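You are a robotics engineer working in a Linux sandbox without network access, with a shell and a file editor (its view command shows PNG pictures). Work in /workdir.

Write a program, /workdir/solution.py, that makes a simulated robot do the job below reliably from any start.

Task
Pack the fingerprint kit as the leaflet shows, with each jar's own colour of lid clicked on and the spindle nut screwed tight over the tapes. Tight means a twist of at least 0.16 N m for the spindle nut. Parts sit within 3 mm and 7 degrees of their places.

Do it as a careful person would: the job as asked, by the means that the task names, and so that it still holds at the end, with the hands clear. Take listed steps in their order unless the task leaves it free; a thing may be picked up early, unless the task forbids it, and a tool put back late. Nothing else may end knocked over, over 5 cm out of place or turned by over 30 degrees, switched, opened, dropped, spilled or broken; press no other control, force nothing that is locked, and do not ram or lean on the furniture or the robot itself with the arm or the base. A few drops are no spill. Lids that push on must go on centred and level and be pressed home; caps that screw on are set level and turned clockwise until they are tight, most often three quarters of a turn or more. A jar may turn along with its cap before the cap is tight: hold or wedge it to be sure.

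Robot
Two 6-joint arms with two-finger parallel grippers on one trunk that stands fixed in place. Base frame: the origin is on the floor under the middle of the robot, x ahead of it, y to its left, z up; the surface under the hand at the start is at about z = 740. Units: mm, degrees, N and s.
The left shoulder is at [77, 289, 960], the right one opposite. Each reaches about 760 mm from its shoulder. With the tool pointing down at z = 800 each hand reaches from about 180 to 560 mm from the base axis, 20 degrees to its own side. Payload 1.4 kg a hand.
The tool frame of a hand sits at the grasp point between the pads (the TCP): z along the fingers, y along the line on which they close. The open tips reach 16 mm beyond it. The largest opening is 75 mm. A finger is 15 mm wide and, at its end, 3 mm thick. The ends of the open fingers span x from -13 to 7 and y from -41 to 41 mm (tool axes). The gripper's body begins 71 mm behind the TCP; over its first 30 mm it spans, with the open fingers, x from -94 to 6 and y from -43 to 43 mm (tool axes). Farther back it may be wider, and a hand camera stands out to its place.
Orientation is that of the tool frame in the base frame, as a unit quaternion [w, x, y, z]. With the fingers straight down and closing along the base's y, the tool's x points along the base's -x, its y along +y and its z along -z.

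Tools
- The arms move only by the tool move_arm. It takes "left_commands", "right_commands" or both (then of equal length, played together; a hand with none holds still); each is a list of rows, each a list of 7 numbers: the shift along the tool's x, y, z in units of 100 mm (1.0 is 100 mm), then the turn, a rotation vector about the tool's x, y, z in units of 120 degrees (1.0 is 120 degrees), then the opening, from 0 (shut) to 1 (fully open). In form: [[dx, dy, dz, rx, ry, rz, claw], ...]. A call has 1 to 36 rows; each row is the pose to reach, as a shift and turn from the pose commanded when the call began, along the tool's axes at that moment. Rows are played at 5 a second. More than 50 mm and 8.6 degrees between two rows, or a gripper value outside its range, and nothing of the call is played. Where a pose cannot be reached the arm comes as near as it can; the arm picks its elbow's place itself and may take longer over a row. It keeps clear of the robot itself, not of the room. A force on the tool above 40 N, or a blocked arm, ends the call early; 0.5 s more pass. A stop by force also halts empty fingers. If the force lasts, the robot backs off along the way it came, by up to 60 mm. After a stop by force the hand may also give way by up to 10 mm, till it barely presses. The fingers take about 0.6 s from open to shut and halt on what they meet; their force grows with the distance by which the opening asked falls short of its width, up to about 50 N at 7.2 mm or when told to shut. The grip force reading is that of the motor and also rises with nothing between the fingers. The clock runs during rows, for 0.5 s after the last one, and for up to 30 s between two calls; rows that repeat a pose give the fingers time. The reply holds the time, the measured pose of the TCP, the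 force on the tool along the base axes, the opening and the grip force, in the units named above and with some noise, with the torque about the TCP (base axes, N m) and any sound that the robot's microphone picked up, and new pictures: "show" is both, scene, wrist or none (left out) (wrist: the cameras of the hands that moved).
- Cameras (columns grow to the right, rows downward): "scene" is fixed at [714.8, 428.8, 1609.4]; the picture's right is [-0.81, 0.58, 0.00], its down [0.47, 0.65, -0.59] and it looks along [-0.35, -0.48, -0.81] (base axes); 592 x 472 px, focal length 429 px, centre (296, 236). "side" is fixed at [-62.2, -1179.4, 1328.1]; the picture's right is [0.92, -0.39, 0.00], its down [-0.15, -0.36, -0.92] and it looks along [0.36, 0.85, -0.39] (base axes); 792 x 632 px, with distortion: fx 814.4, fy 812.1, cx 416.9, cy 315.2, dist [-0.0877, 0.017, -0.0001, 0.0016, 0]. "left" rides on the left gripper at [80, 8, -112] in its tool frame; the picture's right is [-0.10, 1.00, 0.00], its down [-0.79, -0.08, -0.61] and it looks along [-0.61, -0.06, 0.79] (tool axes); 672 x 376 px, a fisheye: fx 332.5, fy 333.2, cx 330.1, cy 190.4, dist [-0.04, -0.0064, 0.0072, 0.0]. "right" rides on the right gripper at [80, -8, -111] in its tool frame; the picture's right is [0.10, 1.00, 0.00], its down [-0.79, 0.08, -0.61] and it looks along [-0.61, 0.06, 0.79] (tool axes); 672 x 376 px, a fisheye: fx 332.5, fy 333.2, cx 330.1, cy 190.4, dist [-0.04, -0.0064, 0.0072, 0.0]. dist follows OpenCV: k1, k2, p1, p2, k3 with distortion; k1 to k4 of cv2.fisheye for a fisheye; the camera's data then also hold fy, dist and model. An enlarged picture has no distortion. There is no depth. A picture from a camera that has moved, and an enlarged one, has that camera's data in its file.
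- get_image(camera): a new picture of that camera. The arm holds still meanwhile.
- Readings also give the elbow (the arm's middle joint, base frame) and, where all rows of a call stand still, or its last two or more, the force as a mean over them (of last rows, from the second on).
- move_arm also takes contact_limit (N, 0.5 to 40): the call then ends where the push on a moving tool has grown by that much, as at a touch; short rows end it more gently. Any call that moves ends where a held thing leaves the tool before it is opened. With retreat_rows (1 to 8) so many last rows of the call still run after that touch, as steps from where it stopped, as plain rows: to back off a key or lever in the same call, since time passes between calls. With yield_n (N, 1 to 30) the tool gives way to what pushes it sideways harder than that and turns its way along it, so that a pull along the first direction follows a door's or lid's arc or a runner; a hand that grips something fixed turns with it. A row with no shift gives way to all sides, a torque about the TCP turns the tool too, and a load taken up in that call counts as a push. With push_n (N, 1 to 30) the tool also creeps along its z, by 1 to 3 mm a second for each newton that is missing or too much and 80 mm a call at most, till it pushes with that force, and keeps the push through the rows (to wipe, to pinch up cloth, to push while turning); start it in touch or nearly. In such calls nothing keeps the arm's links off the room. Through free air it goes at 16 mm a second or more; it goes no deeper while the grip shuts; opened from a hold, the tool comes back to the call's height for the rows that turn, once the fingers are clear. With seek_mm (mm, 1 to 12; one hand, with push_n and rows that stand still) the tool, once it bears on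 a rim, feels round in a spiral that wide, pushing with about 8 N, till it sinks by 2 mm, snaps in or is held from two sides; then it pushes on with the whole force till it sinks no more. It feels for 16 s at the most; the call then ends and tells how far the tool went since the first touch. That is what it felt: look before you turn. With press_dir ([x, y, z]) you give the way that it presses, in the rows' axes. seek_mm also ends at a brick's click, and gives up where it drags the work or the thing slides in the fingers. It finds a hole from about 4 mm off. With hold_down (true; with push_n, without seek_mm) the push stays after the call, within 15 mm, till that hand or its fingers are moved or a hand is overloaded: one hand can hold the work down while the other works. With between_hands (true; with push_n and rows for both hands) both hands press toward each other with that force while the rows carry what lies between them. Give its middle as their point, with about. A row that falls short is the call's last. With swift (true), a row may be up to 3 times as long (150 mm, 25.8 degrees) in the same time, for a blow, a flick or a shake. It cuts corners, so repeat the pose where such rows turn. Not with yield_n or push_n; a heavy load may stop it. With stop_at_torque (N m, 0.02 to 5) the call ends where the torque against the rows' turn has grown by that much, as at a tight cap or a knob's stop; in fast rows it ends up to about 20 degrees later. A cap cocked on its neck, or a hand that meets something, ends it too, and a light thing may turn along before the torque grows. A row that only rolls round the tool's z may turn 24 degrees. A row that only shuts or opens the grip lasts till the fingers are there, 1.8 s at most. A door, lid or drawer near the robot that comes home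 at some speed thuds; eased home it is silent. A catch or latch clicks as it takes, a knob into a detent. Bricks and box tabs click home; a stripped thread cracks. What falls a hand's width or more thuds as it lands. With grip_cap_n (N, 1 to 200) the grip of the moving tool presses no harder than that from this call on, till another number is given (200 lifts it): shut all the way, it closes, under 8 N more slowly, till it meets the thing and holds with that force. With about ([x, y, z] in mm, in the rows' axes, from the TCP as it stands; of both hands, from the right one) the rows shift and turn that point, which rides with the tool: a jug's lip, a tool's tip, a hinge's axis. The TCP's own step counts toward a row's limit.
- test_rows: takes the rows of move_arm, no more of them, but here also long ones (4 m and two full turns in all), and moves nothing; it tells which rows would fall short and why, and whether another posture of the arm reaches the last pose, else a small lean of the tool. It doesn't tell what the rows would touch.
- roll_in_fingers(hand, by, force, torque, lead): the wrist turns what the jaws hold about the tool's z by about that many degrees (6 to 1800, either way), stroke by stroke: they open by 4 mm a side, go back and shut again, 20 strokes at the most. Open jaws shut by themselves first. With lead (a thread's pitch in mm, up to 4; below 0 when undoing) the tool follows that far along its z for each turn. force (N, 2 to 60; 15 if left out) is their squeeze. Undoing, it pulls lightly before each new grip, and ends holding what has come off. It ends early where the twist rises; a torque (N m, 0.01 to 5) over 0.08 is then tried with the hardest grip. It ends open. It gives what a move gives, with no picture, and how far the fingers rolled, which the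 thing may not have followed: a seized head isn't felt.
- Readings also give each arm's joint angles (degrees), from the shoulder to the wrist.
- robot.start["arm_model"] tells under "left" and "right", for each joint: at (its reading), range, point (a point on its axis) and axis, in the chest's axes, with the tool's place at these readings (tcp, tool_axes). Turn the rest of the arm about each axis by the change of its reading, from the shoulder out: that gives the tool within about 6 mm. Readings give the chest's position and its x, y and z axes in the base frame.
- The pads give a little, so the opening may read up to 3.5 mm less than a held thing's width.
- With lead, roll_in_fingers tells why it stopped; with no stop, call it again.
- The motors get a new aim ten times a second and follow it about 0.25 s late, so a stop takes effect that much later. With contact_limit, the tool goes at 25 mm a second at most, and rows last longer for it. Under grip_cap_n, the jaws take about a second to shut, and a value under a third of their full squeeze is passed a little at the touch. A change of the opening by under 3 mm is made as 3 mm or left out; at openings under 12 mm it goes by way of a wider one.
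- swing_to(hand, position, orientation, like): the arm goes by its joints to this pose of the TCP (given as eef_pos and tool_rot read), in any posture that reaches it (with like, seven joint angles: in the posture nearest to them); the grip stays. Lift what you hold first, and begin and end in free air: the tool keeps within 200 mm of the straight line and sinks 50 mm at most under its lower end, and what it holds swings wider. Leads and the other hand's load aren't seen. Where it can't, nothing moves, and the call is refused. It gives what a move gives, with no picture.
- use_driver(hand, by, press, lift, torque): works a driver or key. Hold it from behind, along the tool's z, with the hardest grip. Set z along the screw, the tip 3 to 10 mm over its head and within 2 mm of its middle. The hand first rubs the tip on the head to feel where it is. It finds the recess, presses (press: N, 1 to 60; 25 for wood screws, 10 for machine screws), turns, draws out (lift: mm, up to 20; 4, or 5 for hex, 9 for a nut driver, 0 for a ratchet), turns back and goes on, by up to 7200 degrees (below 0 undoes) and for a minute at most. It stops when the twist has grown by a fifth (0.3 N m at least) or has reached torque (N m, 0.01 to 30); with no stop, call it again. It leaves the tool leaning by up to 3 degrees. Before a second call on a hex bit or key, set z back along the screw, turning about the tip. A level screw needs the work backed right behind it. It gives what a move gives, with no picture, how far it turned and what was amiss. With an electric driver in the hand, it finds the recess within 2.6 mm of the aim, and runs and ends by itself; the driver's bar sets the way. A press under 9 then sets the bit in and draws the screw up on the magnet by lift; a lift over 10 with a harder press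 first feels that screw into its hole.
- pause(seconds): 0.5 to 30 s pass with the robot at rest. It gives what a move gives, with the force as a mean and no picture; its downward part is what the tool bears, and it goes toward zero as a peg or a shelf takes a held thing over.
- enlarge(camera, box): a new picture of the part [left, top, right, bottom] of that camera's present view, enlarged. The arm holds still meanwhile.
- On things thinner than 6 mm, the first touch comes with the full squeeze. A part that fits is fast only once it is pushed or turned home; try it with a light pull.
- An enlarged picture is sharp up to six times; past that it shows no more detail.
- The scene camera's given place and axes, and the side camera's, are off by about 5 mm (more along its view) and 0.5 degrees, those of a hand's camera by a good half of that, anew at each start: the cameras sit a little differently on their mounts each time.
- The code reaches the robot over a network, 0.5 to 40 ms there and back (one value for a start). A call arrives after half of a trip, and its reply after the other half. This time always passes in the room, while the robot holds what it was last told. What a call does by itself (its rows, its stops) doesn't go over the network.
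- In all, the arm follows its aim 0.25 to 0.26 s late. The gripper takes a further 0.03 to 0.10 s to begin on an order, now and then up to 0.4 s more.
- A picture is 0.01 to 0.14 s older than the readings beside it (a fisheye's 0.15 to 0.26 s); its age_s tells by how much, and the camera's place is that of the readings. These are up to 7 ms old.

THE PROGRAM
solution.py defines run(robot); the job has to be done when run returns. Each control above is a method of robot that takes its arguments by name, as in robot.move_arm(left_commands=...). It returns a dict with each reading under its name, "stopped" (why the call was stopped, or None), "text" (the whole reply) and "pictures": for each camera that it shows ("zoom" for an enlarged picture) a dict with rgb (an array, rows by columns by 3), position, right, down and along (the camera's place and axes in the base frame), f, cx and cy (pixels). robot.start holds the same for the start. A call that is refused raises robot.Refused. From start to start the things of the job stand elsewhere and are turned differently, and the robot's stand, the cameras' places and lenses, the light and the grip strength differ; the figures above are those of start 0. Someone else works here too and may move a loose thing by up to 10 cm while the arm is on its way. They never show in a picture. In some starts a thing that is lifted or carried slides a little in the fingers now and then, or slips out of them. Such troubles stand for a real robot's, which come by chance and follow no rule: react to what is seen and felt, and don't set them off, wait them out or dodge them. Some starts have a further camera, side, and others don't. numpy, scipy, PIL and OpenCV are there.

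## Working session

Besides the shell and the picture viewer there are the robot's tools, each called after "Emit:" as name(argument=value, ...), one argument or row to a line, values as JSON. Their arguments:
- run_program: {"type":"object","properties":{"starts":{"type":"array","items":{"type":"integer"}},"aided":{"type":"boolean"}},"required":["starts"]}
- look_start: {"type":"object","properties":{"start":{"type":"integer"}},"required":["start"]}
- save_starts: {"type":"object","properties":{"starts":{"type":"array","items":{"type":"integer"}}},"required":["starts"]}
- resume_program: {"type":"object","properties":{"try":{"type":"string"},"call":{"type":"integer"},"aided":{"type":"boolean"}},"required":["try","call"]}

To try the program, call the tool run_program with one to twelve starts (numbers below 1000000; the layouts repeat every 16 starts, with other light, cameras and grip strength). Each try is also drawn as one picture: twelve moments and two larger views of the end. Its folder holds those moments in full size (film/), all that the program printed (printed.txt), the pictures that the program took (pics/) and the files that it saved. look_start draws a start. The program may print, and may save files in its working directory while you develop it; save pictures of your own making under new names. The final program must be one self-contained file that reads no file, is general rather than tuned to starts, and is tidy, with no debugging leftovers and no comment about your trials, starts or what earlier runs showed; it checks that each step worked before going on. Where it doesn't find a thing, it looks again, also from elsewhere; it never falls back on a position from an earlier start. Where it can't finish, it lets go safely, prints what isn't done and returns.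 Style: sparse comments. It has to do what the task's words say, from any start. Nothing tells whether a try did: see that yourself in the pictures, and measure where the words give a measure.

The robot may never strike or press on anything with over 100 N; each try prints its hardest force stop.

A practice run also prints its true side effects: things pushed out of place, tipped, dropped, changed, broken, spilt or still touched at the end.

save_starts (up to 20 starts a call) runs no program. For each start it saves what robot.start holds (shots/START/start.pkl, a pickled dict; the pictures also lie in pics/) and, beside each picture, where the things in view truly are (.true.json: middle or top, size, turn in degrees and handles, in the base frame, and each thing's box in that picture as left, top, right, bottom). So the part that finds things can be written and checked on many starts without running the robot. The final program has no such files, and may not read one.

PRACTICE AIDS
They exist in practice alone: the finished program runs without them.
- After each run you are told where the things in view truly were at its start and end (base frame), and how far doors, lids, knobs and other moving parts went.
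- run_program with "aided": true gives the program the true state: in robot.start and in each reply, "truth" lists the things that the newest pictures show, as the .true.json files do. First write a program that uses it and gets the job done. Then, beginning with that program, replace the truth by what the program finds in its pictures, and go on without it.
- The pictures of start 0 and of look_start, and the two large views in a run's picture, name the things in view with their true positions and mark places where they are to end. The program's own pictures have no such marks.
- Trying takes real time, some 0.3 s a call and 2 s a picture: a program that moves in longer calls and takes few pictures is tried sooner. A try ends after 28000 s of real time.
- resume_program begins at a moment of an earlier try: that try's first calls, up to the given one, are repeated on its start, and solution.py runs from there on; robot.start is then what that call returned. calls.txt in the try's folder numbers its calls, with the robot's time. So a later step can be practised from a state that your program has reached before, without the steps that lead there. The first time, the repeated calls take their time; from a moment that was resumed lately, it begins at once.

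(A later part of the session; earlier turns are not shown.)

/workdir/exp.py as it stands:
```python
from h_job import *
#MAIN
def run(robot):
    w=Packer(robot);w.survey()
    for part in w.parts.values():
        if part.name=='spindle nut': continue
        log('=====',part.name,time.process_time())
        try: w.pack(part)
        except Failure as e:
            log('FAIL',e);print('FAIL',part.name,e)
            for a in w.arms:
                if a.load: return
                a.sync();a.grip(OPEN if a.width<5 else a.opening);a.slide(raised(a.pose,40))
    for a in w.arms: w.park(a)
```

```bash
cd /workdir && ls -la . src && cat mk.sh && wc -l src/*.py exp.py
```

```text
.:
total 424
drwxr-xr-x  9 agent agent   4096 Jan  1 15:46 .
drwxr-xr-x 22 root  root    4096 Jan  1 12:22 ..
-rw-r--r--  1 agent agent   3344 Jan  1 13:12 base.py
-rw-r--r--  1 agent agent 197539 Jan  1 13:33 cal1.pkl
-rw-r--r--  1 agent agent   2025 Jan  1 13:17 cam.py
-rw-r--r--  1 agent agent  22272 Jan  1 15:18 det0.pkl
-rw-r--r--  1 agent agent  22272 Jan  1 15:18 det8.pkl
-rw-r--r--  1 agent agent    498 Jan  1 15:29 exp.py
-rw-r--r--  1 agent agent    512 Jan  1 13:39 fingerG.npy
-rw-r--r--  1 agent agent   5326 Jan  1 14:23 fitprof.py
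-rw-r--r--  1 agent agent   1170 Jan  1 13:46 lay.py
-rwxr-xr-x  1 agent agent    421 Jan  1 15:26 mk.sh
-rw-r--r--  1 agent agent    898 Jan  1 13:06 mont.py
-rw-r--r--  1 agent agent   1949 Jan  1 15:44 off.py
drwxr-xr-x  2 agent agent   4096 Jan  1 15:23 old
drwxr-xr-x  2 agent agent   4096 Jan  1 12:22 pics
drwxr-xr-x 31 agent agent   4096 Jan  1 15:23 runs
drwxr-xr-x 38 agent agent   4096 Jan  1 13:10 shots
-rw-r--r--  1 agent agent  69111 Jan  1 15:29 solution.py
drwxr-xr-x  2 agent agent   4096 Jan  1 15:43 src
drwxr-xr-x  3 agent agent   4096 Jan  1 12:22 start0
-rw-r--r--  1 agent agent    231 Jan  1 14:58 surv.py
-rw-r--r--  1 agent agent   1238 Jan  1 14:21 t.py
-rw-r--r--  1 agent agent    729 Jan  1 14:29 t2.py
-rw-r--r--  1 agent agent    708 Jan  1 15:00 t3.py
-rw-r--r--  1 agent agent   1924 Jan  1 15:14 t4.py
-rw-r--r--  1 agent agent    861 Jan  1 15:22 t5.py
-rw-r--r--  1 agent agent    639 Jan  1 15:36 t6.py
-rw-r--r--  1 agent agent    479 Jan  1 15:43 t7.py
drwxr-xr-x  2 agent agent   4096 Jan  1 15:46 v

src:
total 96
drwxr-xr-x 2 agent agent  4096 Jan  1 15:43 .
drwxr-xr-x 9 agent agent  4096 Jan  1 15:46 ..
-rw-r--r-- 1 agent agent  7064 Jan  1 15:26 a_geom.py
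-rw-r--r-- 1 agent agent  8957 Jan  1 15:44 b_shapes.py
-rw-r--r-- 1 agent agent  6003 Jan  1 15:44 c2_detect.py
-rw-r--r-- 1 agent agent  8522 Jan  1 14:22 c_track.py
-rw-r--r-- 1 agent agent 10126 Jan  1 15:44 d_arm.py
-rw-r--r-- 1 agent agent  9517 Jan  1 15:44 e_world.py
-rw-r--r-- 1 agent agent  6279 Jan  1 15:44 f_survey.py
-rw-r--r-- 1 agent agent  7942 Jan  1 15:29 g_plan.py
-rw-r--r-- 1 agent agent  4976 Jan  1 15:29 h_job.py
#!/bin/bash
# mk.sh [-f] files... : concatenates into solution.py; -f strips the #DBG lines
python3 - "$@" <<'P'
import sys
files=sys.argv[1:];final=files[0]=='-f';out=''
for f in files[final:]:
    s=open(f).read()
    if '#MAIN\n' in s: s=s.split('#MAIN\n',1)[1]
    out+=s
if final: out=''.join(l for l in out.splitlines(True) if '#DBG' not in l)
compile(out,'solution.py','exec')
open('solution.py','w').write(out)
P
  193 src/a_geom.py
  163 src/b_shapes.py
   99 src/c2_detect.py
  168 src/c_track.py
  194 src/d_arm.py
  175 src/e_world.py
  118 src/f_survey.py
  140 src/g_plan.py
  110 src/h_job.py
   14 exp.py
 1374 total
```

```bash
cd /workdir && cat src/a_geom.py src/b_shapes.py
```

```text
"""Packs the fingerprint kit. Units are mm, degrees, N and s; poses are 4x4 matrices."""
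from collections import namedtuple

import cv2
import numpy as np
from numpy.linalg import norm
from scipy.spatial.transform import Rotation

TABLE, DECK = 740.0, 772.0
SIDES = {'left': 1, 'right': -1}
X, Y, Z = np.eye(3)


class Failure(Exception):
    pass
import time, pickle, os  #DBG
np.set_printoptions(suppress=True, precision=2, linewidth=220)  #DBG
def log(*a):  #DBG
    with open('log.txt', 'a') as f: print(*['%.2f' % v if isinstance(v, (float, np.floating)) else v for v in a], file=f)  #DBG


# ---------------------------------------------------------------- geometry

def unit(v):
    return v / np.maximum(norm(v, axis=-1, keepdims=True), 1e-9)


def rotation(vector):
    v = np.radians(vector)
    angle = norm(v, axis=-1)[..., None, None]
    k = np.cross(np.eye(3), v[..., None, :])
    return np.eye(3) + np.sinc(angle / np.pi) * k + 0.5 * np.sinc(angle / (2 * np.pi)) ** 2 * (k @ k)


def pose(position=(0, 0, 0), turn=np.eye(3)):
    position = np.asarray(position, float)
    T = np.zeros(np.broadcast_shapes(position.shape[:-1], turn.shape[:-2]) + (4, 4))
    T[..., :3, :3], T[..., :3, 3], T[..., 3, 3] = turn, position, 1
    return T


def spin(axis, angle):
    return pose(turn=rotation(np.multiply.outer(angle, axis)))


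def inverse(T):
    back = np.swapaxes(T[..., :3, :3], -1, -2)
    return pose(-(back @ T[..., :3, 3:])[..., 0], back)


def from_twist(d):
    return pose(d[..., :3], rotation(d[..., 3:]))


def to_twist(T):
    turn = Rotation.from_matrix(T[..., :3, :3].reshape(-1, 3, 3)).as_rotvec(degrees=True)
    return np.concatenate([T[..., :3, 3], turn.reshape(T.shape[:-2] + (3,))], -1)


def apply(T, points):
    return points @ np.swapaxes(T[..., :3, :3], -1, -2) + T[..., None, :3, 3]


def raised(T, height):
    return pose(np.multiply.outer(height, Z)) @ T


def yaw_of(T):
    return np.degrees(np.arctan2(T[..., 1, 0], T[..., 0, 0]))


def lean_of(T):
    return np.degrees(np.arccos(np.clip(T[..., 2, 2], -1, 1)))


def wrap(angle, period=360):
    return (angle + period / 2) % period - period / 2


def circle(count):
    angle = (np.arange(count) + 0.5) * 2 * np.pi / count
    return np.stack([np.cos(angle), np.sin(angle), 0 * angle], -1)


def between(a, b, count):
    return np.add(a, np.multiply.outer((np.arange(count) + 0.5) / count, np.subtract(b, a)))


def grid(*axes):
    return np.stack(np.meshgrid(*axes, indexing='ij'), -1).reshape(-1, len(axes)).astype(float)


# ---------------------------------------------------------------- kinematics

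DOWN = pose(turn=np.diag([-1.0, 1.0, -1.0]))
JOINT_POINTS = np.array([(0, 0, 0), (20, 0, 0), (20, 0, 264), (265, 0, 324), (265, 0, 250), (265, 0, 250)], float)
JOINT_ZERO = np.array([0, 0, 90, 90, 90, 0], float)
JOINT_LOW = np.array([-110, -60, 22, -86, 15, -116], float)
JOINT_HIGH = np.array([110, 110, 165, 86, 165, 116], float)


def tool_pose(position, heading, pitch):
    """Fingers down, leaning towards the heading by the pitch, and closing along a level line."""
    return pose(position) @ spin(Z, heading) @ spin(-Y, pitch) @ DOWN


def shoulder(side):
    return np.array([60.0, 300.0 * side, 960.0])


def joint_axes(side):
    return np.array([-side * Z, Y, Y, Y, side * X, side * Z])


def links(side, q):
    """The frames of the six links, each at its joint, and that of the tool."""
    turns = rotation((q - JOINT_ZERO)[..., None] * joint_axes(side))
    frames, T = [], pose(shoulder(side))
    for i, offset in enumerate(np.diff(JOINT_POINTS, axis=0, prepend=0)):
        T = T @ pose(offset, turns[..., i, :, :])
        frames.append(T)
    return frames + [T @ pose([-44, 0, -166.3]) @ DOWN]


def forward(side, q):
    return links(side, q)[-1]


def jacobian(side, q):
    """Columns: the tool's shift and turn, in base axes, for one radian of each joint."""
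    *frames, tool = links(side, q)
    axes = np.array([T[:3, :3] @ axis for T, axis in zip(frames, joint_axes(side))])
    return np.vstack([np.cross(axes, tool[:3, 3] - np.array(frames)[:, :3, 3]).T, axes.T])


def backward(side, T):
    """Joint angles for tool poses; NaN where the arm is too short."""
    wrist = T[..., :3, 3] - 166.3 * T[..., :3, 2] - 44 * T[..., :3, 0] - shoulder(side)
    swing = np.arctan2(wrist[..., 1], wrist[..., 0])
    R = spin(-Z, np.degrees(swing)) @ T @ DOWN
    tip = np.arctan2(R[..., 0, 2], R[..., 2, 2])
    out = np.hypot(wrist[..., 0], wrist[..., 1]) - 20 + 74 * np.sin(tip)
    up = wrist[..., 2] + 74 * np.cos(tip)
    upper, lower = 264, np.hypot(245, 60)
    cosine = (out ** 2 + up ** 2 - upper ** 2 - lower ** 2) / (2 * upper * lower)
    bend = np.arccos(np.where(abs(cosine) <= 1, cosine, np.nan))
    q2 = np.arctan2(out, up) - np.arctan2(lower * np.sin(bend), upper + lower * np.cos(bend))
    q3 = bend + np.arctan2(60, 245)
    q5 = np.pi / 2 - side * np.arcsin(np.clip(R[..., 1, 2], -1, 1))
    q6 = side * np.arctan2(R[..., 1, 0], R[..., 1, 1])
    return np.degrees(np.stack([-side * swing, q2, q3, tip - q2 - q3 + np.pi, q5, q6], -1))


def slack(q):
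    """Degrees to the nearest joint limit; negative where the pose is out of reach."""
    return np.nan_to_num(np.minimum(q - JOINT_LOW, JOINT_HIGH - q).min(-1), nan=-99)


# ---------------------------------------------------------------- pictures

class Picture:
    def __init__(self, data):
        self.rgb = data['rgb']
        self.size = np.array(self.rgb.shape[1::-1])
        u, _, vt = np.linalg.svd(np.array([data['right'], data['down'], data['along']], float).T)
        self.nominal = pose(data['position'], u @ vt)
        self.focal = np.array([data['f'], data.get('fy', data['f'])], float)
        self.centre = np.array([data['cx'], data['cy']]) - 0.5
        self.fisheye = data.get('model') == 'fisheye'
        self.dist = np.resize(np.r_[data.get('dist', []), np.zeros(5)], 5)
        self.linear = cv2.GaussianBlur((self.rgb.astype(np.float32) / 100) ** 1.8, (0, 0), 0.7)

    def project(self, points):
        xy, depth, k = points[..., :2], points[..., 2:], self.dist
        if self.fisheye:
            angle = np.arctan2(norm(xy, axis=-1, keepdims=True), depth)
            m = unit(xy) * angle * np.polyval([k[3], k[2], k[1], k[0], 1], angle ** 2)
        else:
            m = np.clip(xy / np.maximum(depth, 1e-3), -3, 3)
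            r2 = np.minimum((m ** 2).sum(-1, keepdims=True), 1.5)
            skew = 2 * m * (m @ k[[3, 2]])[..., None] + r2 * k[[3, 2]]
            m = m * np.polyval([k[4], k[1], k[0], 1], r2) + skew
        return m * self.focal + self.centre

    def holds(self, pixels, margin=3):
        return ((pixels > margin) & (pixels < self.size - 1 - margin)).all(-1)


def sample(image, pixels):
    flat = pixels.reshape(-1, 2).astype(np.float32)
    rows = np.resize(flat, (len(flat) // 1024 + 1, 1024, 2))
    values = cv2.remap(image, rows, None, cv2.INTER_LINEAR, borderMode=cv2.BORDER_REPLICATE)
    return values.reshape((-1,) + image.shape[2:])[:len(flat)].reshape(pixels.shape[:-1] + image.shape[2:])
from a_geom import *
#MAIN


# ---------------------------------------------------------------- shapes

class Shape:
    """Edges for fitting to pictures, and upright boxes and cylinders for occlusion and collision."""

    def __init__(self):
        self.edges = np.zeros((0, 3, 3))  # point, tangent, direction towards the darker side (or zero)
        self.rods = np.zeros((0, 11))     # point on the axis, axis, free side (or zero), radius, taper
        self.solids = np.zeros((0, 7))    # centre, half sizes, round or not
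        self.cores = np.zeros((0, 7))

    def line(self, a, b, spacing=4, dark=(0, 0, 0)):
        points = between(a, b, int(norm(np.subtract(b, a)) / spacing) + 1)
        rows = np.stack(np.broadcast_arrays(points, unit(np.subtract(b, a, dtype=float)), dark), 1)
        self.edges = np.vstack([self.edges, rows])
        return self

    def ring(self, radius, z, at=(0, 0), dark=False):
        out = circle(int(12 + 1.4 * radius))
        rows = np.stack([radius * out + [*at, z], np.cross(Z, out), -out * dark], 1)
        self.edges = np.vstack([self.edges, rows])
        return self

    def rod(self, a, b, r0, r1, free=(0, 0, 0)):
        length = norm(np.subtract(b, a))
        ends = [[*end, *np.subtract(b, a) / length, *free, radius, (r1 - r0) / length] for end, radius in ((a, r0), (b, r1))]
        self.rods = np.vstack([self.rods, between(*ends, int(length / 3) + 1)])
        return self

    def solid(self, centre, half, is_round=False, core=None):
        self.solids = np.vstack([self.solids, [*centre, *half, is_round]])
        if core is not None:
            self.cores = np.vstack([self.cores, [*centre, *np.subtract(core, 0.3), is_round]])
        return self

    def lathe(self, profile, rings, at=(0, 0)):
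        for (r0, z0), (r1, z1) in zip(profile, profile[1:]):
            if z1 - z0 > 3:
                self.rod((*at, z0), (*at, z1), r0, r1)
            if z1 > z0:
                wide, slim, half = max(r0, r1), min(r0, r1), (z1 - z0) / 2
                self.solid((*at, z0 + half), (wide, wide, half), True, (slim, slim, half + 0.25))
        for radius, z in rings:
            self.ring(radius, z, at)
        return self

    def box(self, low, high, bevel=0.0, spacing=4):
        low, high = np.add(low, bevel), np.subtract(high, bevel)
        corners = grid(*zip(low, high))
        for i, j in grid(range(8), range(8)).astype(int):
            if i < j and (corners[i] != corners[j]).sum() == 1:
                step = 2 * unit(corners[j] - corners[i])
                if bevel:
                    free = unit(np.sign((corners[i] + corners[j] - low - high).round(3)))
                    self.rod(corners[i] + step, corners[j] - step, bevel, bevel, free)
                else:
                    self.line(corners[i] + step, corners[j] - step, spacing)
        half = (high - low) / 2
        return self.solid(low + half, half + bevel, core=half + 0.7 * bevel)

    @property
    def spheres(self):
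        return np.vstack([np.pad(self.edges[::3, 0], ((0, 0), (0, 1))), self.rods[::3, [0, 1, 2, 9]]])

    def outline(self, eye):
        centre, axis, free, radius, taper = np.hsplit(self.rods, [3, 6, 9, 10])
        along = ((eye - centre) * axis).sum(1, keepdims=True)
        across = eye - centre - along * axis
        cosine = (radius + taper * along) / np.maximum(norm(across, axis=1, keepdims=True), 1e-6)
        rows = [self.edges]
        for sign in (1, -1):
            out = cosine * unit(across) + sign * np.sqrt(np.maximum(1 - cosine ** 2, 0)) * np.cross(axis, unit(across))
            exists = (abs(cosine[:, 0]) < 1) & (((out - 0.7 * free) * free).sum(1) >= 0)
            rows.append(np.stack([centre + radius * out, axis + taper * out, 0 * out], 1)[exists])
        rows = np.vstack(rows)
        return rows[~Solids([(pose(), self.cores)]).hide(eye, rows[:, 0])]


class Solids:
    def __init__(self, groups):
        groups = [(T, rows) for T, rows in groups if len(rows)]
        self.frames = np.vstack([np.zeros((0, 4, 4))] + [T @ pose(rows[:, :3]) for T, rows in groups])
        rows = np.vstack([np.zeros((0, 7))] + [rows for _, rows in groups])
        self.half, self.is_round = rows[:, 3:6], rows[:, 6] > 0

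    def hide(self, eye, points, margin=0.0):
        """Which points lie behind or inside a solid."""
        frames = inverse(self.frames)
        start = apply(frames, np.atleast_2d(eye))
        way = apply(frames, points) - start + 1e-9
        half = (self.half + [margin, margin, 0])[:, None]
        t0, t1 = (-half - start) / way, (half - start) / way
        near, far = np.minimum(t0, t1).max(-1), np.maximum(t0, t1).min(-1)
        a, b = (way[..., :2] ** 2).sum(-1), (way * start)[..., :2].sum(-1)
        root = np.sqrt(np.maximum(b * b - a * ((start[..., :2] ** 2).sum(-1) - half[..., 0] ** 2), 0))
        near = np.where(self.is_round[:, None], np.maximum(near, (-b - root) / a), near)
        far = np.where(self.is_round[:, None], np.minimum(far, (-b + root) / a), far)
        return ((near < far) & (near < 1) & (far > 0)).any(0)

    def distance(self, points, limit=60.0):
        flat = points.reshape(-1, 3)
        best = np.full(len(flat), float(limit))
        for T, half, is_round in zip(self.frames, self.half, self.is_round):
            near = np.flatnonzero((abs(flat - T[:3, 3]) < abs(T[:3, :3]) @ half + limit).all(1))
            local = abs((flat[near] - T[:3, 3]) @ T[:3, :3])
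            if is_round:
                local[:, 0], local[:, 1] = np.hypot(local[:, 0], local[:, 1]), -1e3
            gap = local - half
            best[near] = np.minimum(best[near], norm(np.maximum(gap, 0), axis=1) + np.minimum(gap.max(1), 0))
        return best.reshape(points.shape[:-1])


def caddy_shape():
    shape = Shape().box((-170, -80, TABLE - DECK), (170, 80, 0), spacing=7)
    shape.edges = shape.edges[shape.edges[:, 0, 2] > TABLE - DECK + 1]
    for x, radius in ((-140, 6.75), (-98, 6.75), (-56, 6.75), (-5, 12.75), (53, 19.75)):
        shape.ring(radius, 0, (x, 42), dark=True)
    shape.ring(27, 0, (-125, -40), dark=True).ring(27, 0, (-60, -40)).ring(27, 0, (5, -40))
    shape.ring(22.8, 0, (-60, -40), dark=True)
    for x, sign in grid((66, 104, 142), (1, -1)):
        shape.line((x + sign * 8.75, -67, 0), (x + sign * 8.75, -13, 0), dark=-sign * X)
        shape.line((x - 7, sign * 28.75 - 40, 0), (x + 7, sign * 28.75 - 40, 0), dark=-sign * Y)
    return shape.lathe([(12, 0), (12, 49), (9, 52), (3, 52), (3, 63), (2, 64)], [(12, 49), (9, 52), (2, 64)], (125, 42))


def finger_shape(opening):
    outer = [(6.5, 2.5, 13.3), (6.9, 3.6, 5.9), (6.7, 5.2, -3.2), (7.1, 6.8, -13), (7.7, 8.9, -19.5), (7.8, 12.5, -28.4),
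             (8.2, 19.7, -46.4)]
    inner = [(-1.8, 0, 15.8), (-4.7, -0.2, 14.8), (-12.3, -0.2, 7), (-17.7, -0.1, 0.9), (-27, 0.4, -9.6), (-41.3, 1.4, -25.7)]
    slices = [(-8, 3, 11, 16), (-15, 4, 4, 11), (-24, 5.5, -6, 4), (-37, 9, -20, -6), (-55, 16, -38, -20), (-94, 23, -71, -38)]
    shape = Shape().solid((-42, 0, -86), (52, 45, 15))
    for sign in (1, -1):
        for line in (outer, inner) if opening > 30 else (outer,):
            points = np.add(line, opening / 2 * Y) * [1, sign, 1]
                shape.line(a, b, 2.5)
        for back, thick, low, high in slices:
            centre = ((back + 7.5) / 2, sign * (opening + thick) / 2, (low + high) / 2)
            shape.solid(centre, ((7.5 - back) / 2, thick / 2, (high - low) / 2))
    return shape


CADDY = caddy_shape()
JAR = Shape().lathe([(21, 0), (21, 36), (18, 36), (18, 45), (17, 46)], [(21, 1.5), (21, 36), (18, 45), (15.9, 46)])
LID = Shape().lathe([(22.4, 0), (22.4, 13), (21, 15)], [(22.4, 0), (21, 15)])
CARD = Shape().box((-8, -28, 0), (8, 28, 66), bevel=1.3)
TAPE = Shape().lathe([(27, 0), (27, 24)], [(27, 0), (27, 24), (14.7, 24), (12.9, 24)])
NUT = Shape().lathe([(18, 0), (18, 16), (16, 18)], [(18, 0), (16, 18)])
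TORCH = Shape().lathe([(11.9, 0), (11.9, 62), (14.4, 68), (14.4, 86)], [(11.9, 1), (14.4, 86), (12, 86)])
LOUPE = Shape().lathe([(19, 0), (19, 26), (16, 29), (16, 44)], [(19, 1.4), (19, 26), (16, 44), (12.9, 44)])
BRUSH = Shape().lathe([(6, 0), (6, 82), (6.5, 82), (6.5, 98), (7, 98), (9.5, 113), (12, 128), (12, 128.2), (8, 134)],
                      [(6, 1), (6.5, 82), (7, 98), (12, 128), (8, 134)])
WAND = Shape().lathe([(6, 0), (6, 82), (7.9, 82), (7.9, 101), (7, 102)], [(6, 1), (7.9, 82), (7, 102)])
BRUSH_RACK = Shape().box((-80, -25, 0), (80, 25, 26))
CARD_RACK = Shape().box((-75, -40, 0), (75, 40, 22))
LEAFLET = Shape().box((0, -109, 0), (2, 311, 300), spacing=12).box((-0.2, -73, 11), (0, 73, 80), spacing=7)
LEAFLET.solid((60, 101, 150), (58, 200, 150))
FURNITURE = Shape().solid((500, 0, TABLE - 50), (600, 1500, 50)).solid((40, 0, 830), (120, 430, 30))
FURNITURE.solid((0, 0, 1200), (45, 45, 400), True).solid((60, 300, 920), (50, 50, 70), True).solid((60, -300, 920), (50, 50, 70), True)
```

```bash
cd /workdir && cat src/c_track.py src/c2_detect.py
```

```text
from b_shapes import *
#MAIN


# ---------------------------------------------------------------- fitting shapes to pictures

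STEP = 1e-3
NUDGES = from_twist(np.vstack([np.zeros(6), STEP * np.eye(6)]))


def image_edges(picture, T, rows):
    """Pixels of the edge points and their normals, which point to the darker side where that is known."""
    points = rows[:, 0]
    pixels, ahead, aside = picture.project(apply(T, np.stack([points, points + 0.1 * rows[:, 1], points + 0.1 * rows[:, 2]])))
    normals = unit(ahead - pixels)[:, ::-1] * [-1, 1]
    return pixels, np.where(((aside - pixels) * normals).sum(1, keepdims=True) < 0, -normals, normals)


def pixel_rates(picture, T, points):
    pixels = picture.project(apply(T @ NUDGES, points))
    return np.moveaxis(pixels[1:] - pixels[0], 0, -1) / STEP


def contrast(before, after, darkens):
    step = before - after
    size = np.where(darkens, np.maximum(step.mean(-1), 0), norm(step, axis=-1) / 1.7)
    return size, ((before + after).mean(-1) / 2 + 0.03) ** -0.6


def find_edges(picture, pixels, normals, darkens, reach):
    """Offsets along the normals to the likeliest edges, and how strong those are."""
    offsets = np.arange(-np.ceil(reach) - 1.5, np.ceil(reach) + 1.6, 0.5)
    line = pixels[:, None] + normals[:, None] * offsets[:, None]
    aside = 1.5 * (normals[:, None, ::-1] * [-1, 1])
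    values = sample(picture.linear, np.stack([line - aside, line, line + aside])).mean(0)
    size, gain = contrast(values[:, :-4], values[:, 4:], darkens[:, None])
    offsets = offsets[3:-3]
    peak = (size[:, 1:-1] >= size[:, 2:]) & (size[:, 1:-1] > size[:, :-2])
    strength = np.where(peak, (size * gain)[:, 1:-1], 0)
    j = (np.sqrt(strength) * np.exp(-(offsets / reach) ** 2)).argmax(1)
    i = np.arange(len(j))
    a, b, c = size[i, j], size[i, j + 1], size[i, j + 2]
    return offsets[j] + np.clip(0.25 * (a - c) / np.minimum(a - 2 * b + c, -1e-9), -0.5, 0.5), strength[i, j]


def best_shift(picture, pixels, normals, darkens, spread):
    """The shift in the picture, within the given covariance, that lays most edge points on edges."""
    reach = np.minimum(3.5 * np.sqrt(np.diag(spread)), 200) + 1
    step = max(1.0, np.sqrt(reach.prod()) / 14)
    shift, score = np.zeros(2), 0
    image = picture.linear if step < 2.5 else cv2.GaussianBlur(picture.linear, (0, 0), step / 2.5)
    for step, reach, image in ((step, reach, image), (max(1.0, step / 3), np.full(2, step), picture.linear)):
        shifts = shift + grid(*[step * np.arange(-n, n + 1) for n in (reach / step).astype(int)])
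        spots = pixels + shifts[:, None]
        size, gain = contrast(*sample(image, np.stack([spots - step * normals, spots + step * normals])), darkens)
        scores = (np.minimum(size * gain, 0.35) / 0.35 * picture.holds(spots)).mean(1)
        scores -= 0.006 * (shifts @ np.linalg.inv(spread + np.eye(2)) * shifts).sum(1)
        shift, score = shifts[scores.argmax()], scores.max()
    return shift, score


class Fit:
    """The pose of a shape in a picture, starting from a guess with a known covariance in the shape's frame."""

    FAINT = 0.05

    def __init__(self, picture, shape, guess, spread, others):
        self.picture, self.shape, self.guess, self.others = picture, shape, guess, others
        self.spread = spread + 1e-8 * np.eye(6)
        self.pose, self.count, self.share, self.surprise = guess, 0, 0.0, 0.0
        rows = self.visible(guess)
        self.shown = len(rows) / max(1, len(shape.outline(inverse(guess)[:3, 3])))
        if len(rows) >= 12:
            self.refine(self.search(rows[::len(rows) // 120 + 1]))

    def visible(self, T):
        rows = self.shape.outline(inverse(T)[:3, 3])
        points = apply(T, rows[:, 0])
        keep = self.picture.holds(self.picture.project(points)) & (points[:, 2] > 20)
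        return rows[keep][~self.others.hide(np.zeros(3), points[keep], 1.5)]

    def search(self, rows):
        rates = pixel_rates(self.picture, self.guess, rows[:, 0])
        mean_rate = rates.mean(0)
        shift_spread = mean_rate @ self.spread @ mean_rate.T
        gain = self.spread @ mean_rate.T @ np.linalg.inv(shift_spread + 0.01 * np.eye(2))
        rest = self.spread - gain @ mean_rate @ self.spread
        warp = np.sqrt(np.einsum('nai,ij,naj', rates, rest, rates) / len(rows))
        draws = np.random.default_rng(0).multivariate_normal(np.zeros(6), rest, int(min(40, warp ** 2 / 2)) + 1, check_valid='ignore')
        draws[0] = 0
        found = []
        for draw in draws:
            edges = image_edges(self.picture, self.guess @ from_twist(draw), rows)
            shift, score = best_shift(self.picture, *edges, rows[:, 2].any(1), shift_spread)
            found.append((score, draw, edges[0] + shift))
        _, state, target = max(found, key=lambda item: item[0])
        for _ in range(2):
            state = state + gain @ (target - image_edges(self.picture, self.guess @ from_twist(state), rows)[0]).mean(0)
        self.reach = np.clip(2 + 1.5 * warp, 3, 12)
        return state

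    def refine(self, state):
        prior = np.linalg.inv(self.spread)
        for reach in np.geomspace(self.reach, 2, 3 + int(self.reach / 3)):
            T = self.guess @ from_twist(state)
            rows = self.visible(T)
            if len(rows) < 12:
                return
            pixels, normals = image_edges(self.picture, T, rows)
            offsets, strength = find_edges(self.picture, pixels, normals, rows[:, 2].any(1), reach)
            rates = np.einsum('na,nai->ni', normals, pixel_rates(self.picture, T, rows[:, 0]))
            noise = np.hypot(0.25, 0.1 * norm(rates[:, :3], axis=1))
            trust = np.clip(strength / self.FAINT - 0.7, 0, 1) * min(1, 40 / len(rows)) / noise ** 2
            step = np.zeros(6)
            for scale in (reach / 2, reach / 3, reach / 4, reach / 4):
                weights = trust / (1 + ((offsets - rates @ step) / np.maximum(scale, 1.3 * noise)) ** 2) ** 1.5
                self.information = rates.T @ (weights[:, None] * rates)
                step = np.linalg.solve(self.information + prior, rates.T @ (weights * offsets) - prior @ state)
            state = to_twist(from_twist(state) @ from_twist(step))
        misses = offsets - rates @ step
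        self.pose, self.pull = self.guess @ from_twist(state), rates.T @ (weights * misses)
        self.rows, self.hits = rows, (abs(misses) < 2.5 * noise) & (strength > self.FAINT)
        self.count, self.share = self.hits.sum(), self.hits.mean()
        self.surprise = np.sqrt(state @ prior @ state)
        self.target, self.normals, self.strength = pixels + normals * offsets[:, None], normals, strength


class Belief:
    """One Gaussian over the errors of the arms and cameras and the poses of all things."""

    def __init__(self):
        self.mean, self.cov = np.zeros(0), np.zeros((0, 0))

    def add(self, sigma):
        block = slice(len(self.mean), len(self.mean) + len(sigma))
        self.mean, self.cov = np.pad(self.mean, (0, len(sigma))), np.pad(self.cov, (0, len(sigma)))
        self.fade(block, 0, sigma)
        return block

    def fade(self, block, keep, sigma):
        keep = np.broadcast_to(keep, len(sigma))
        self.mean[block] *= keep
        self.cov[block] *= keep[:, None]
        self.cov[:, block] *= keep
        self.cov[block, block] += np.diag((1 - keep ** 2) * np.square(sigma))

    def loosen(self, block, sigma):
        self.cov[block, block] += np.diag(np.square(sigma))

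    def linearise(self, function, origin=None):
        poses = function(self.mean + np.vstack([0 * self.mean, STEP * np.eye(len(self.mean))]))
        twists = to_twist(inverse(poses[0] if origin is None else origin) @ poses)
        return poses[0], twists[0], (twists[1:] - twists[0]).T / STEP

    def predict(self, function):
        T, _, rates = self.linearise(function)
        return T, rates @ self.cov @ rates.T

    def update(self, function, seen, information, pull=np.zeros(6)):
        start = self.mean
        for _ in range(5):
            _, miss, rates = self.linearise(function, seen)
            gain = self.cov @ rates.T @ np.linalg.inv(np.eye(6) + information @ rates @ self.cov @ rates.T)
            before, self.mean = self.mean, start + gain @ (pull - information @ (miss + rates @ (start - self.mean)))
            if abs(rates @ (self.mean - before)).max() < 0.5:
                break
        self.cov = self.cov - gain @ information @ rates @ self.cov
        self.cov = (self.cov + self.cov.T) / 2
from c_track import *
#MAIN


# ---------------------------------------------------------------- finding things by colour

WOOD, GLARE, GREEN, BLACK, WHITE, RED, ORANGE, BLUE, PURPLE, YELLOW, BRASS, HIDDEN = range(12)
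COLOURS = np.array([  # warmth, magenta and brightness against the table's, then their spreads
    (0.02, -0.02, -0.05, 0.11, 0.05, 0.45), (-0.16, 0.01, 0.45, 0.07, 0.04, 0.3), (-0.35, -0.115, 0.3, 0.08, 0.035, 0.35),
    (-0.36, 0.02, -0.7, 0.1, 0.06, 0.5), (-0.34, -0.01, 0.7, 0.08, 0.035, 0.35), (0.5, 0.7, -0.4, 0.25, 0.2, 0.55),
    (0.56, 0.08, -0.45, 0.17, 0.09, 0.45), (-0.85, 0.04, -0.15, 0.15, 0.07, 0.4), (-0.4, 0.8, -0.9, 0.2, 0.28, 0.4),
    (0.04, -0.22, 0.6, 0.09, 0.05, 0.22), (0.35, -0.33, -0.15, 0.25, 0.1, 0.5)], np.float32)
OPPONENTS = np.array([(0.707, 0, -0.707), (0.707, -1.414, 0.707), (0.333, 0.333, 0.333)], np.float32).T
WORK_LOW, WORK_HIGH = np.array([150, -620]), np.array([800, 600])


class View:
    """A picture taken from a known place, as a map of colour names."""

    def __init__(self, picture, place, robot_solids):
        self.picture, self.eye, self.to_camera = picture, place[:3, 3], inverse(place)
        shades = np.log(cv2.GaussianBlur(picture.rgb.astype(np.float32), (0, 0), 0.8) + 6) @ OPPONENTS
        shades -= self.table_shade(shades)
        cost = [(((shades - mean) / spread) ** 2).sum(-1) + 2 * np.log(spread.prod()) for mean, spread in COLOURS.reshape(-1, 2, 3)]
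        self.names = np.pad(np.argmin(cost, 0).astype(np.uint8)[1:-1, 1:-1], 1, constant_values=HIDDEN)
        self.cover(robot_solids)

    def cover(self, solids):
        for T, half in zip(solids.frames, solids.half):
            corners = apply(self.to_camera @ T, grid(*[(-1, 0, 1)] * 3) * (half + 2))
            if corners[:, 2].max() > 20:
                hull = cv2.convexHull(self.picture.project(corners[corners[:, 2] > 0]).round().astype(np.int32))
                cv2.fillConvexPoly(self.names, hull, HIDDEN)

    def table_shade(self, shades):
        pixels = self.picture.project(apply(self.to_camera, grid(range(200, 800, 6), range(-500, 550, 6), [TABLE])))
        found = sample(shades, np.vstack([pixels[self.picture.holds(pixels)], self.picture.centre]))
        shade = np.array([0.4, -0.02, 0])
        for _ in range(4):
            weights = np.exp(-(((found - shade)[:, :2] / [0.1, 0.06]) ** 2).sum(1)) + 1e-9
            shade = weights @ found / weights.sum()
        return shade.astype(np.float32)

    def colours(self, points):
        local = apply(self.to_camera, points)
        u, v = np.moveaxis(np.clip(self.picture.project(local).round(), 0, self.picture.size - 1).astype(int), -1, 0)
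        names = np.where(local[..., 2] > 20, self.names[v, u], HIDDEN)
        return names, (names != HIDDEN) * np.minimum(1, self.picture.focal[0] / norm(local, axis=-1)) ** 2


class Patch:
    """The part of a thing that has one colour, as an upright box or cylinder."""

    def __init__(self, colour, half, bottom, top, is_round=True):
        self.colour, self.centre, self.half = colour, (bottom + top) / 2 * Z, np.array([*half, (top - bottom) / 2])
        self.body = Solids([(pose(), Shape().solid(self.centre, self.half, is_round).solids)])
        self.step = np.clip(np.median(self.half) / 3, 4, 16)
        lattice = np.outer(np.arange(100), 1.22074 ** -np.arange(1, 4)) % 1
        self.points = self.centre + (2 * lattice - 1) * (self.half + 2.5 * self.step)

    def match(self, views, poses):
        """How much more of the patch's outline has its colour than of what lies around it."""
        points, sums = apply(poses, self.points), np.zeros((2, 2, len(poses)))
        for view in views:
            names, weights = view.colours(points)
            if weights.any():
                eyes = np.repeat(apply(inverse(poses), view.eye[None]), len(self.points), 1)
                inside = self.body.hide(eyes.reshape(-1, 3), (3 * self.points - 2 * eyes).reshape(-1, 3)).reshape(names.shape)
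                weights = weights * np.array([inside, ~inside])
                sums += [(weights * (names == self.colour)).sum(-1), weights.sum(-1)]
        return sums[0, 0] / (sums[1, 0] + 6) - (sums[0, 1] + 6) / (sums[1, 1] + 12)

    def spots(self, views, height, low, high, taken):
        xs, ys = np.arange(low[0], high[0], self.step), np.arange(low[1], high[1], self.step)
        spots, total, weight = grid(xs, ys, [height]), 0, 0.1
        for names, weights in (view.colours(spots) for view in views):
            total, weight = total + weights * (names == self.colour), weight + weights
        share = (total / weight).reshape(len(xs), len(ys))
        peaks = cv2.blur(share, (3, 3)) - cv2.blur(share, (int(4 * self.half.max() / self.step) | 1,) * 2)
        order = np.argsort(-np.where(taken.distance(spots, 5) > 3, peaks.ravel(), -1))
        return spots[order[:250]]

    def search(self, views, rest, yaws, low, high, taken):
        """The likeliest poses, each the resting pose turned and shifted on the level, with their scores."""
        centre = apply(rest, self.centre[None])[0]
        spots = self.spots(views, centre[2], low, high, taken)[::1 + len(yaws) // 4]
        place = lambda rows: pose(rows[:, :3]) @ spin(Z, rows[:, 3]) @ pose(-centre) @ rest
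        rows = np.array([(*spot, yaw) for spot in spots for yaw in yaws])
        scores, found = self.match(views, place(rows)), []
        while len(rows) and len(found) < 4:
            best = rows[scores.argmax()]
            apart = norm(rows[:, :2] - best[:2], axis=1) > 6 * self.step
            rows, scores = rows[apart], scores[apart]
            moves = grid(*[(-self.step, 0, self.step)] * 2, [0], (-6, 0, 6) if len(yaws) > 1 else [0])
            for scale in (1, 1, 0.5, 0.25):
                near = self.match(views, place(best + scale * moves))
                best = best + scale * moves[near.argmax()]
            found.append((near.max(), place(best[None])[0]))
        return sorted(found, key=lambda item: -item[0])
```

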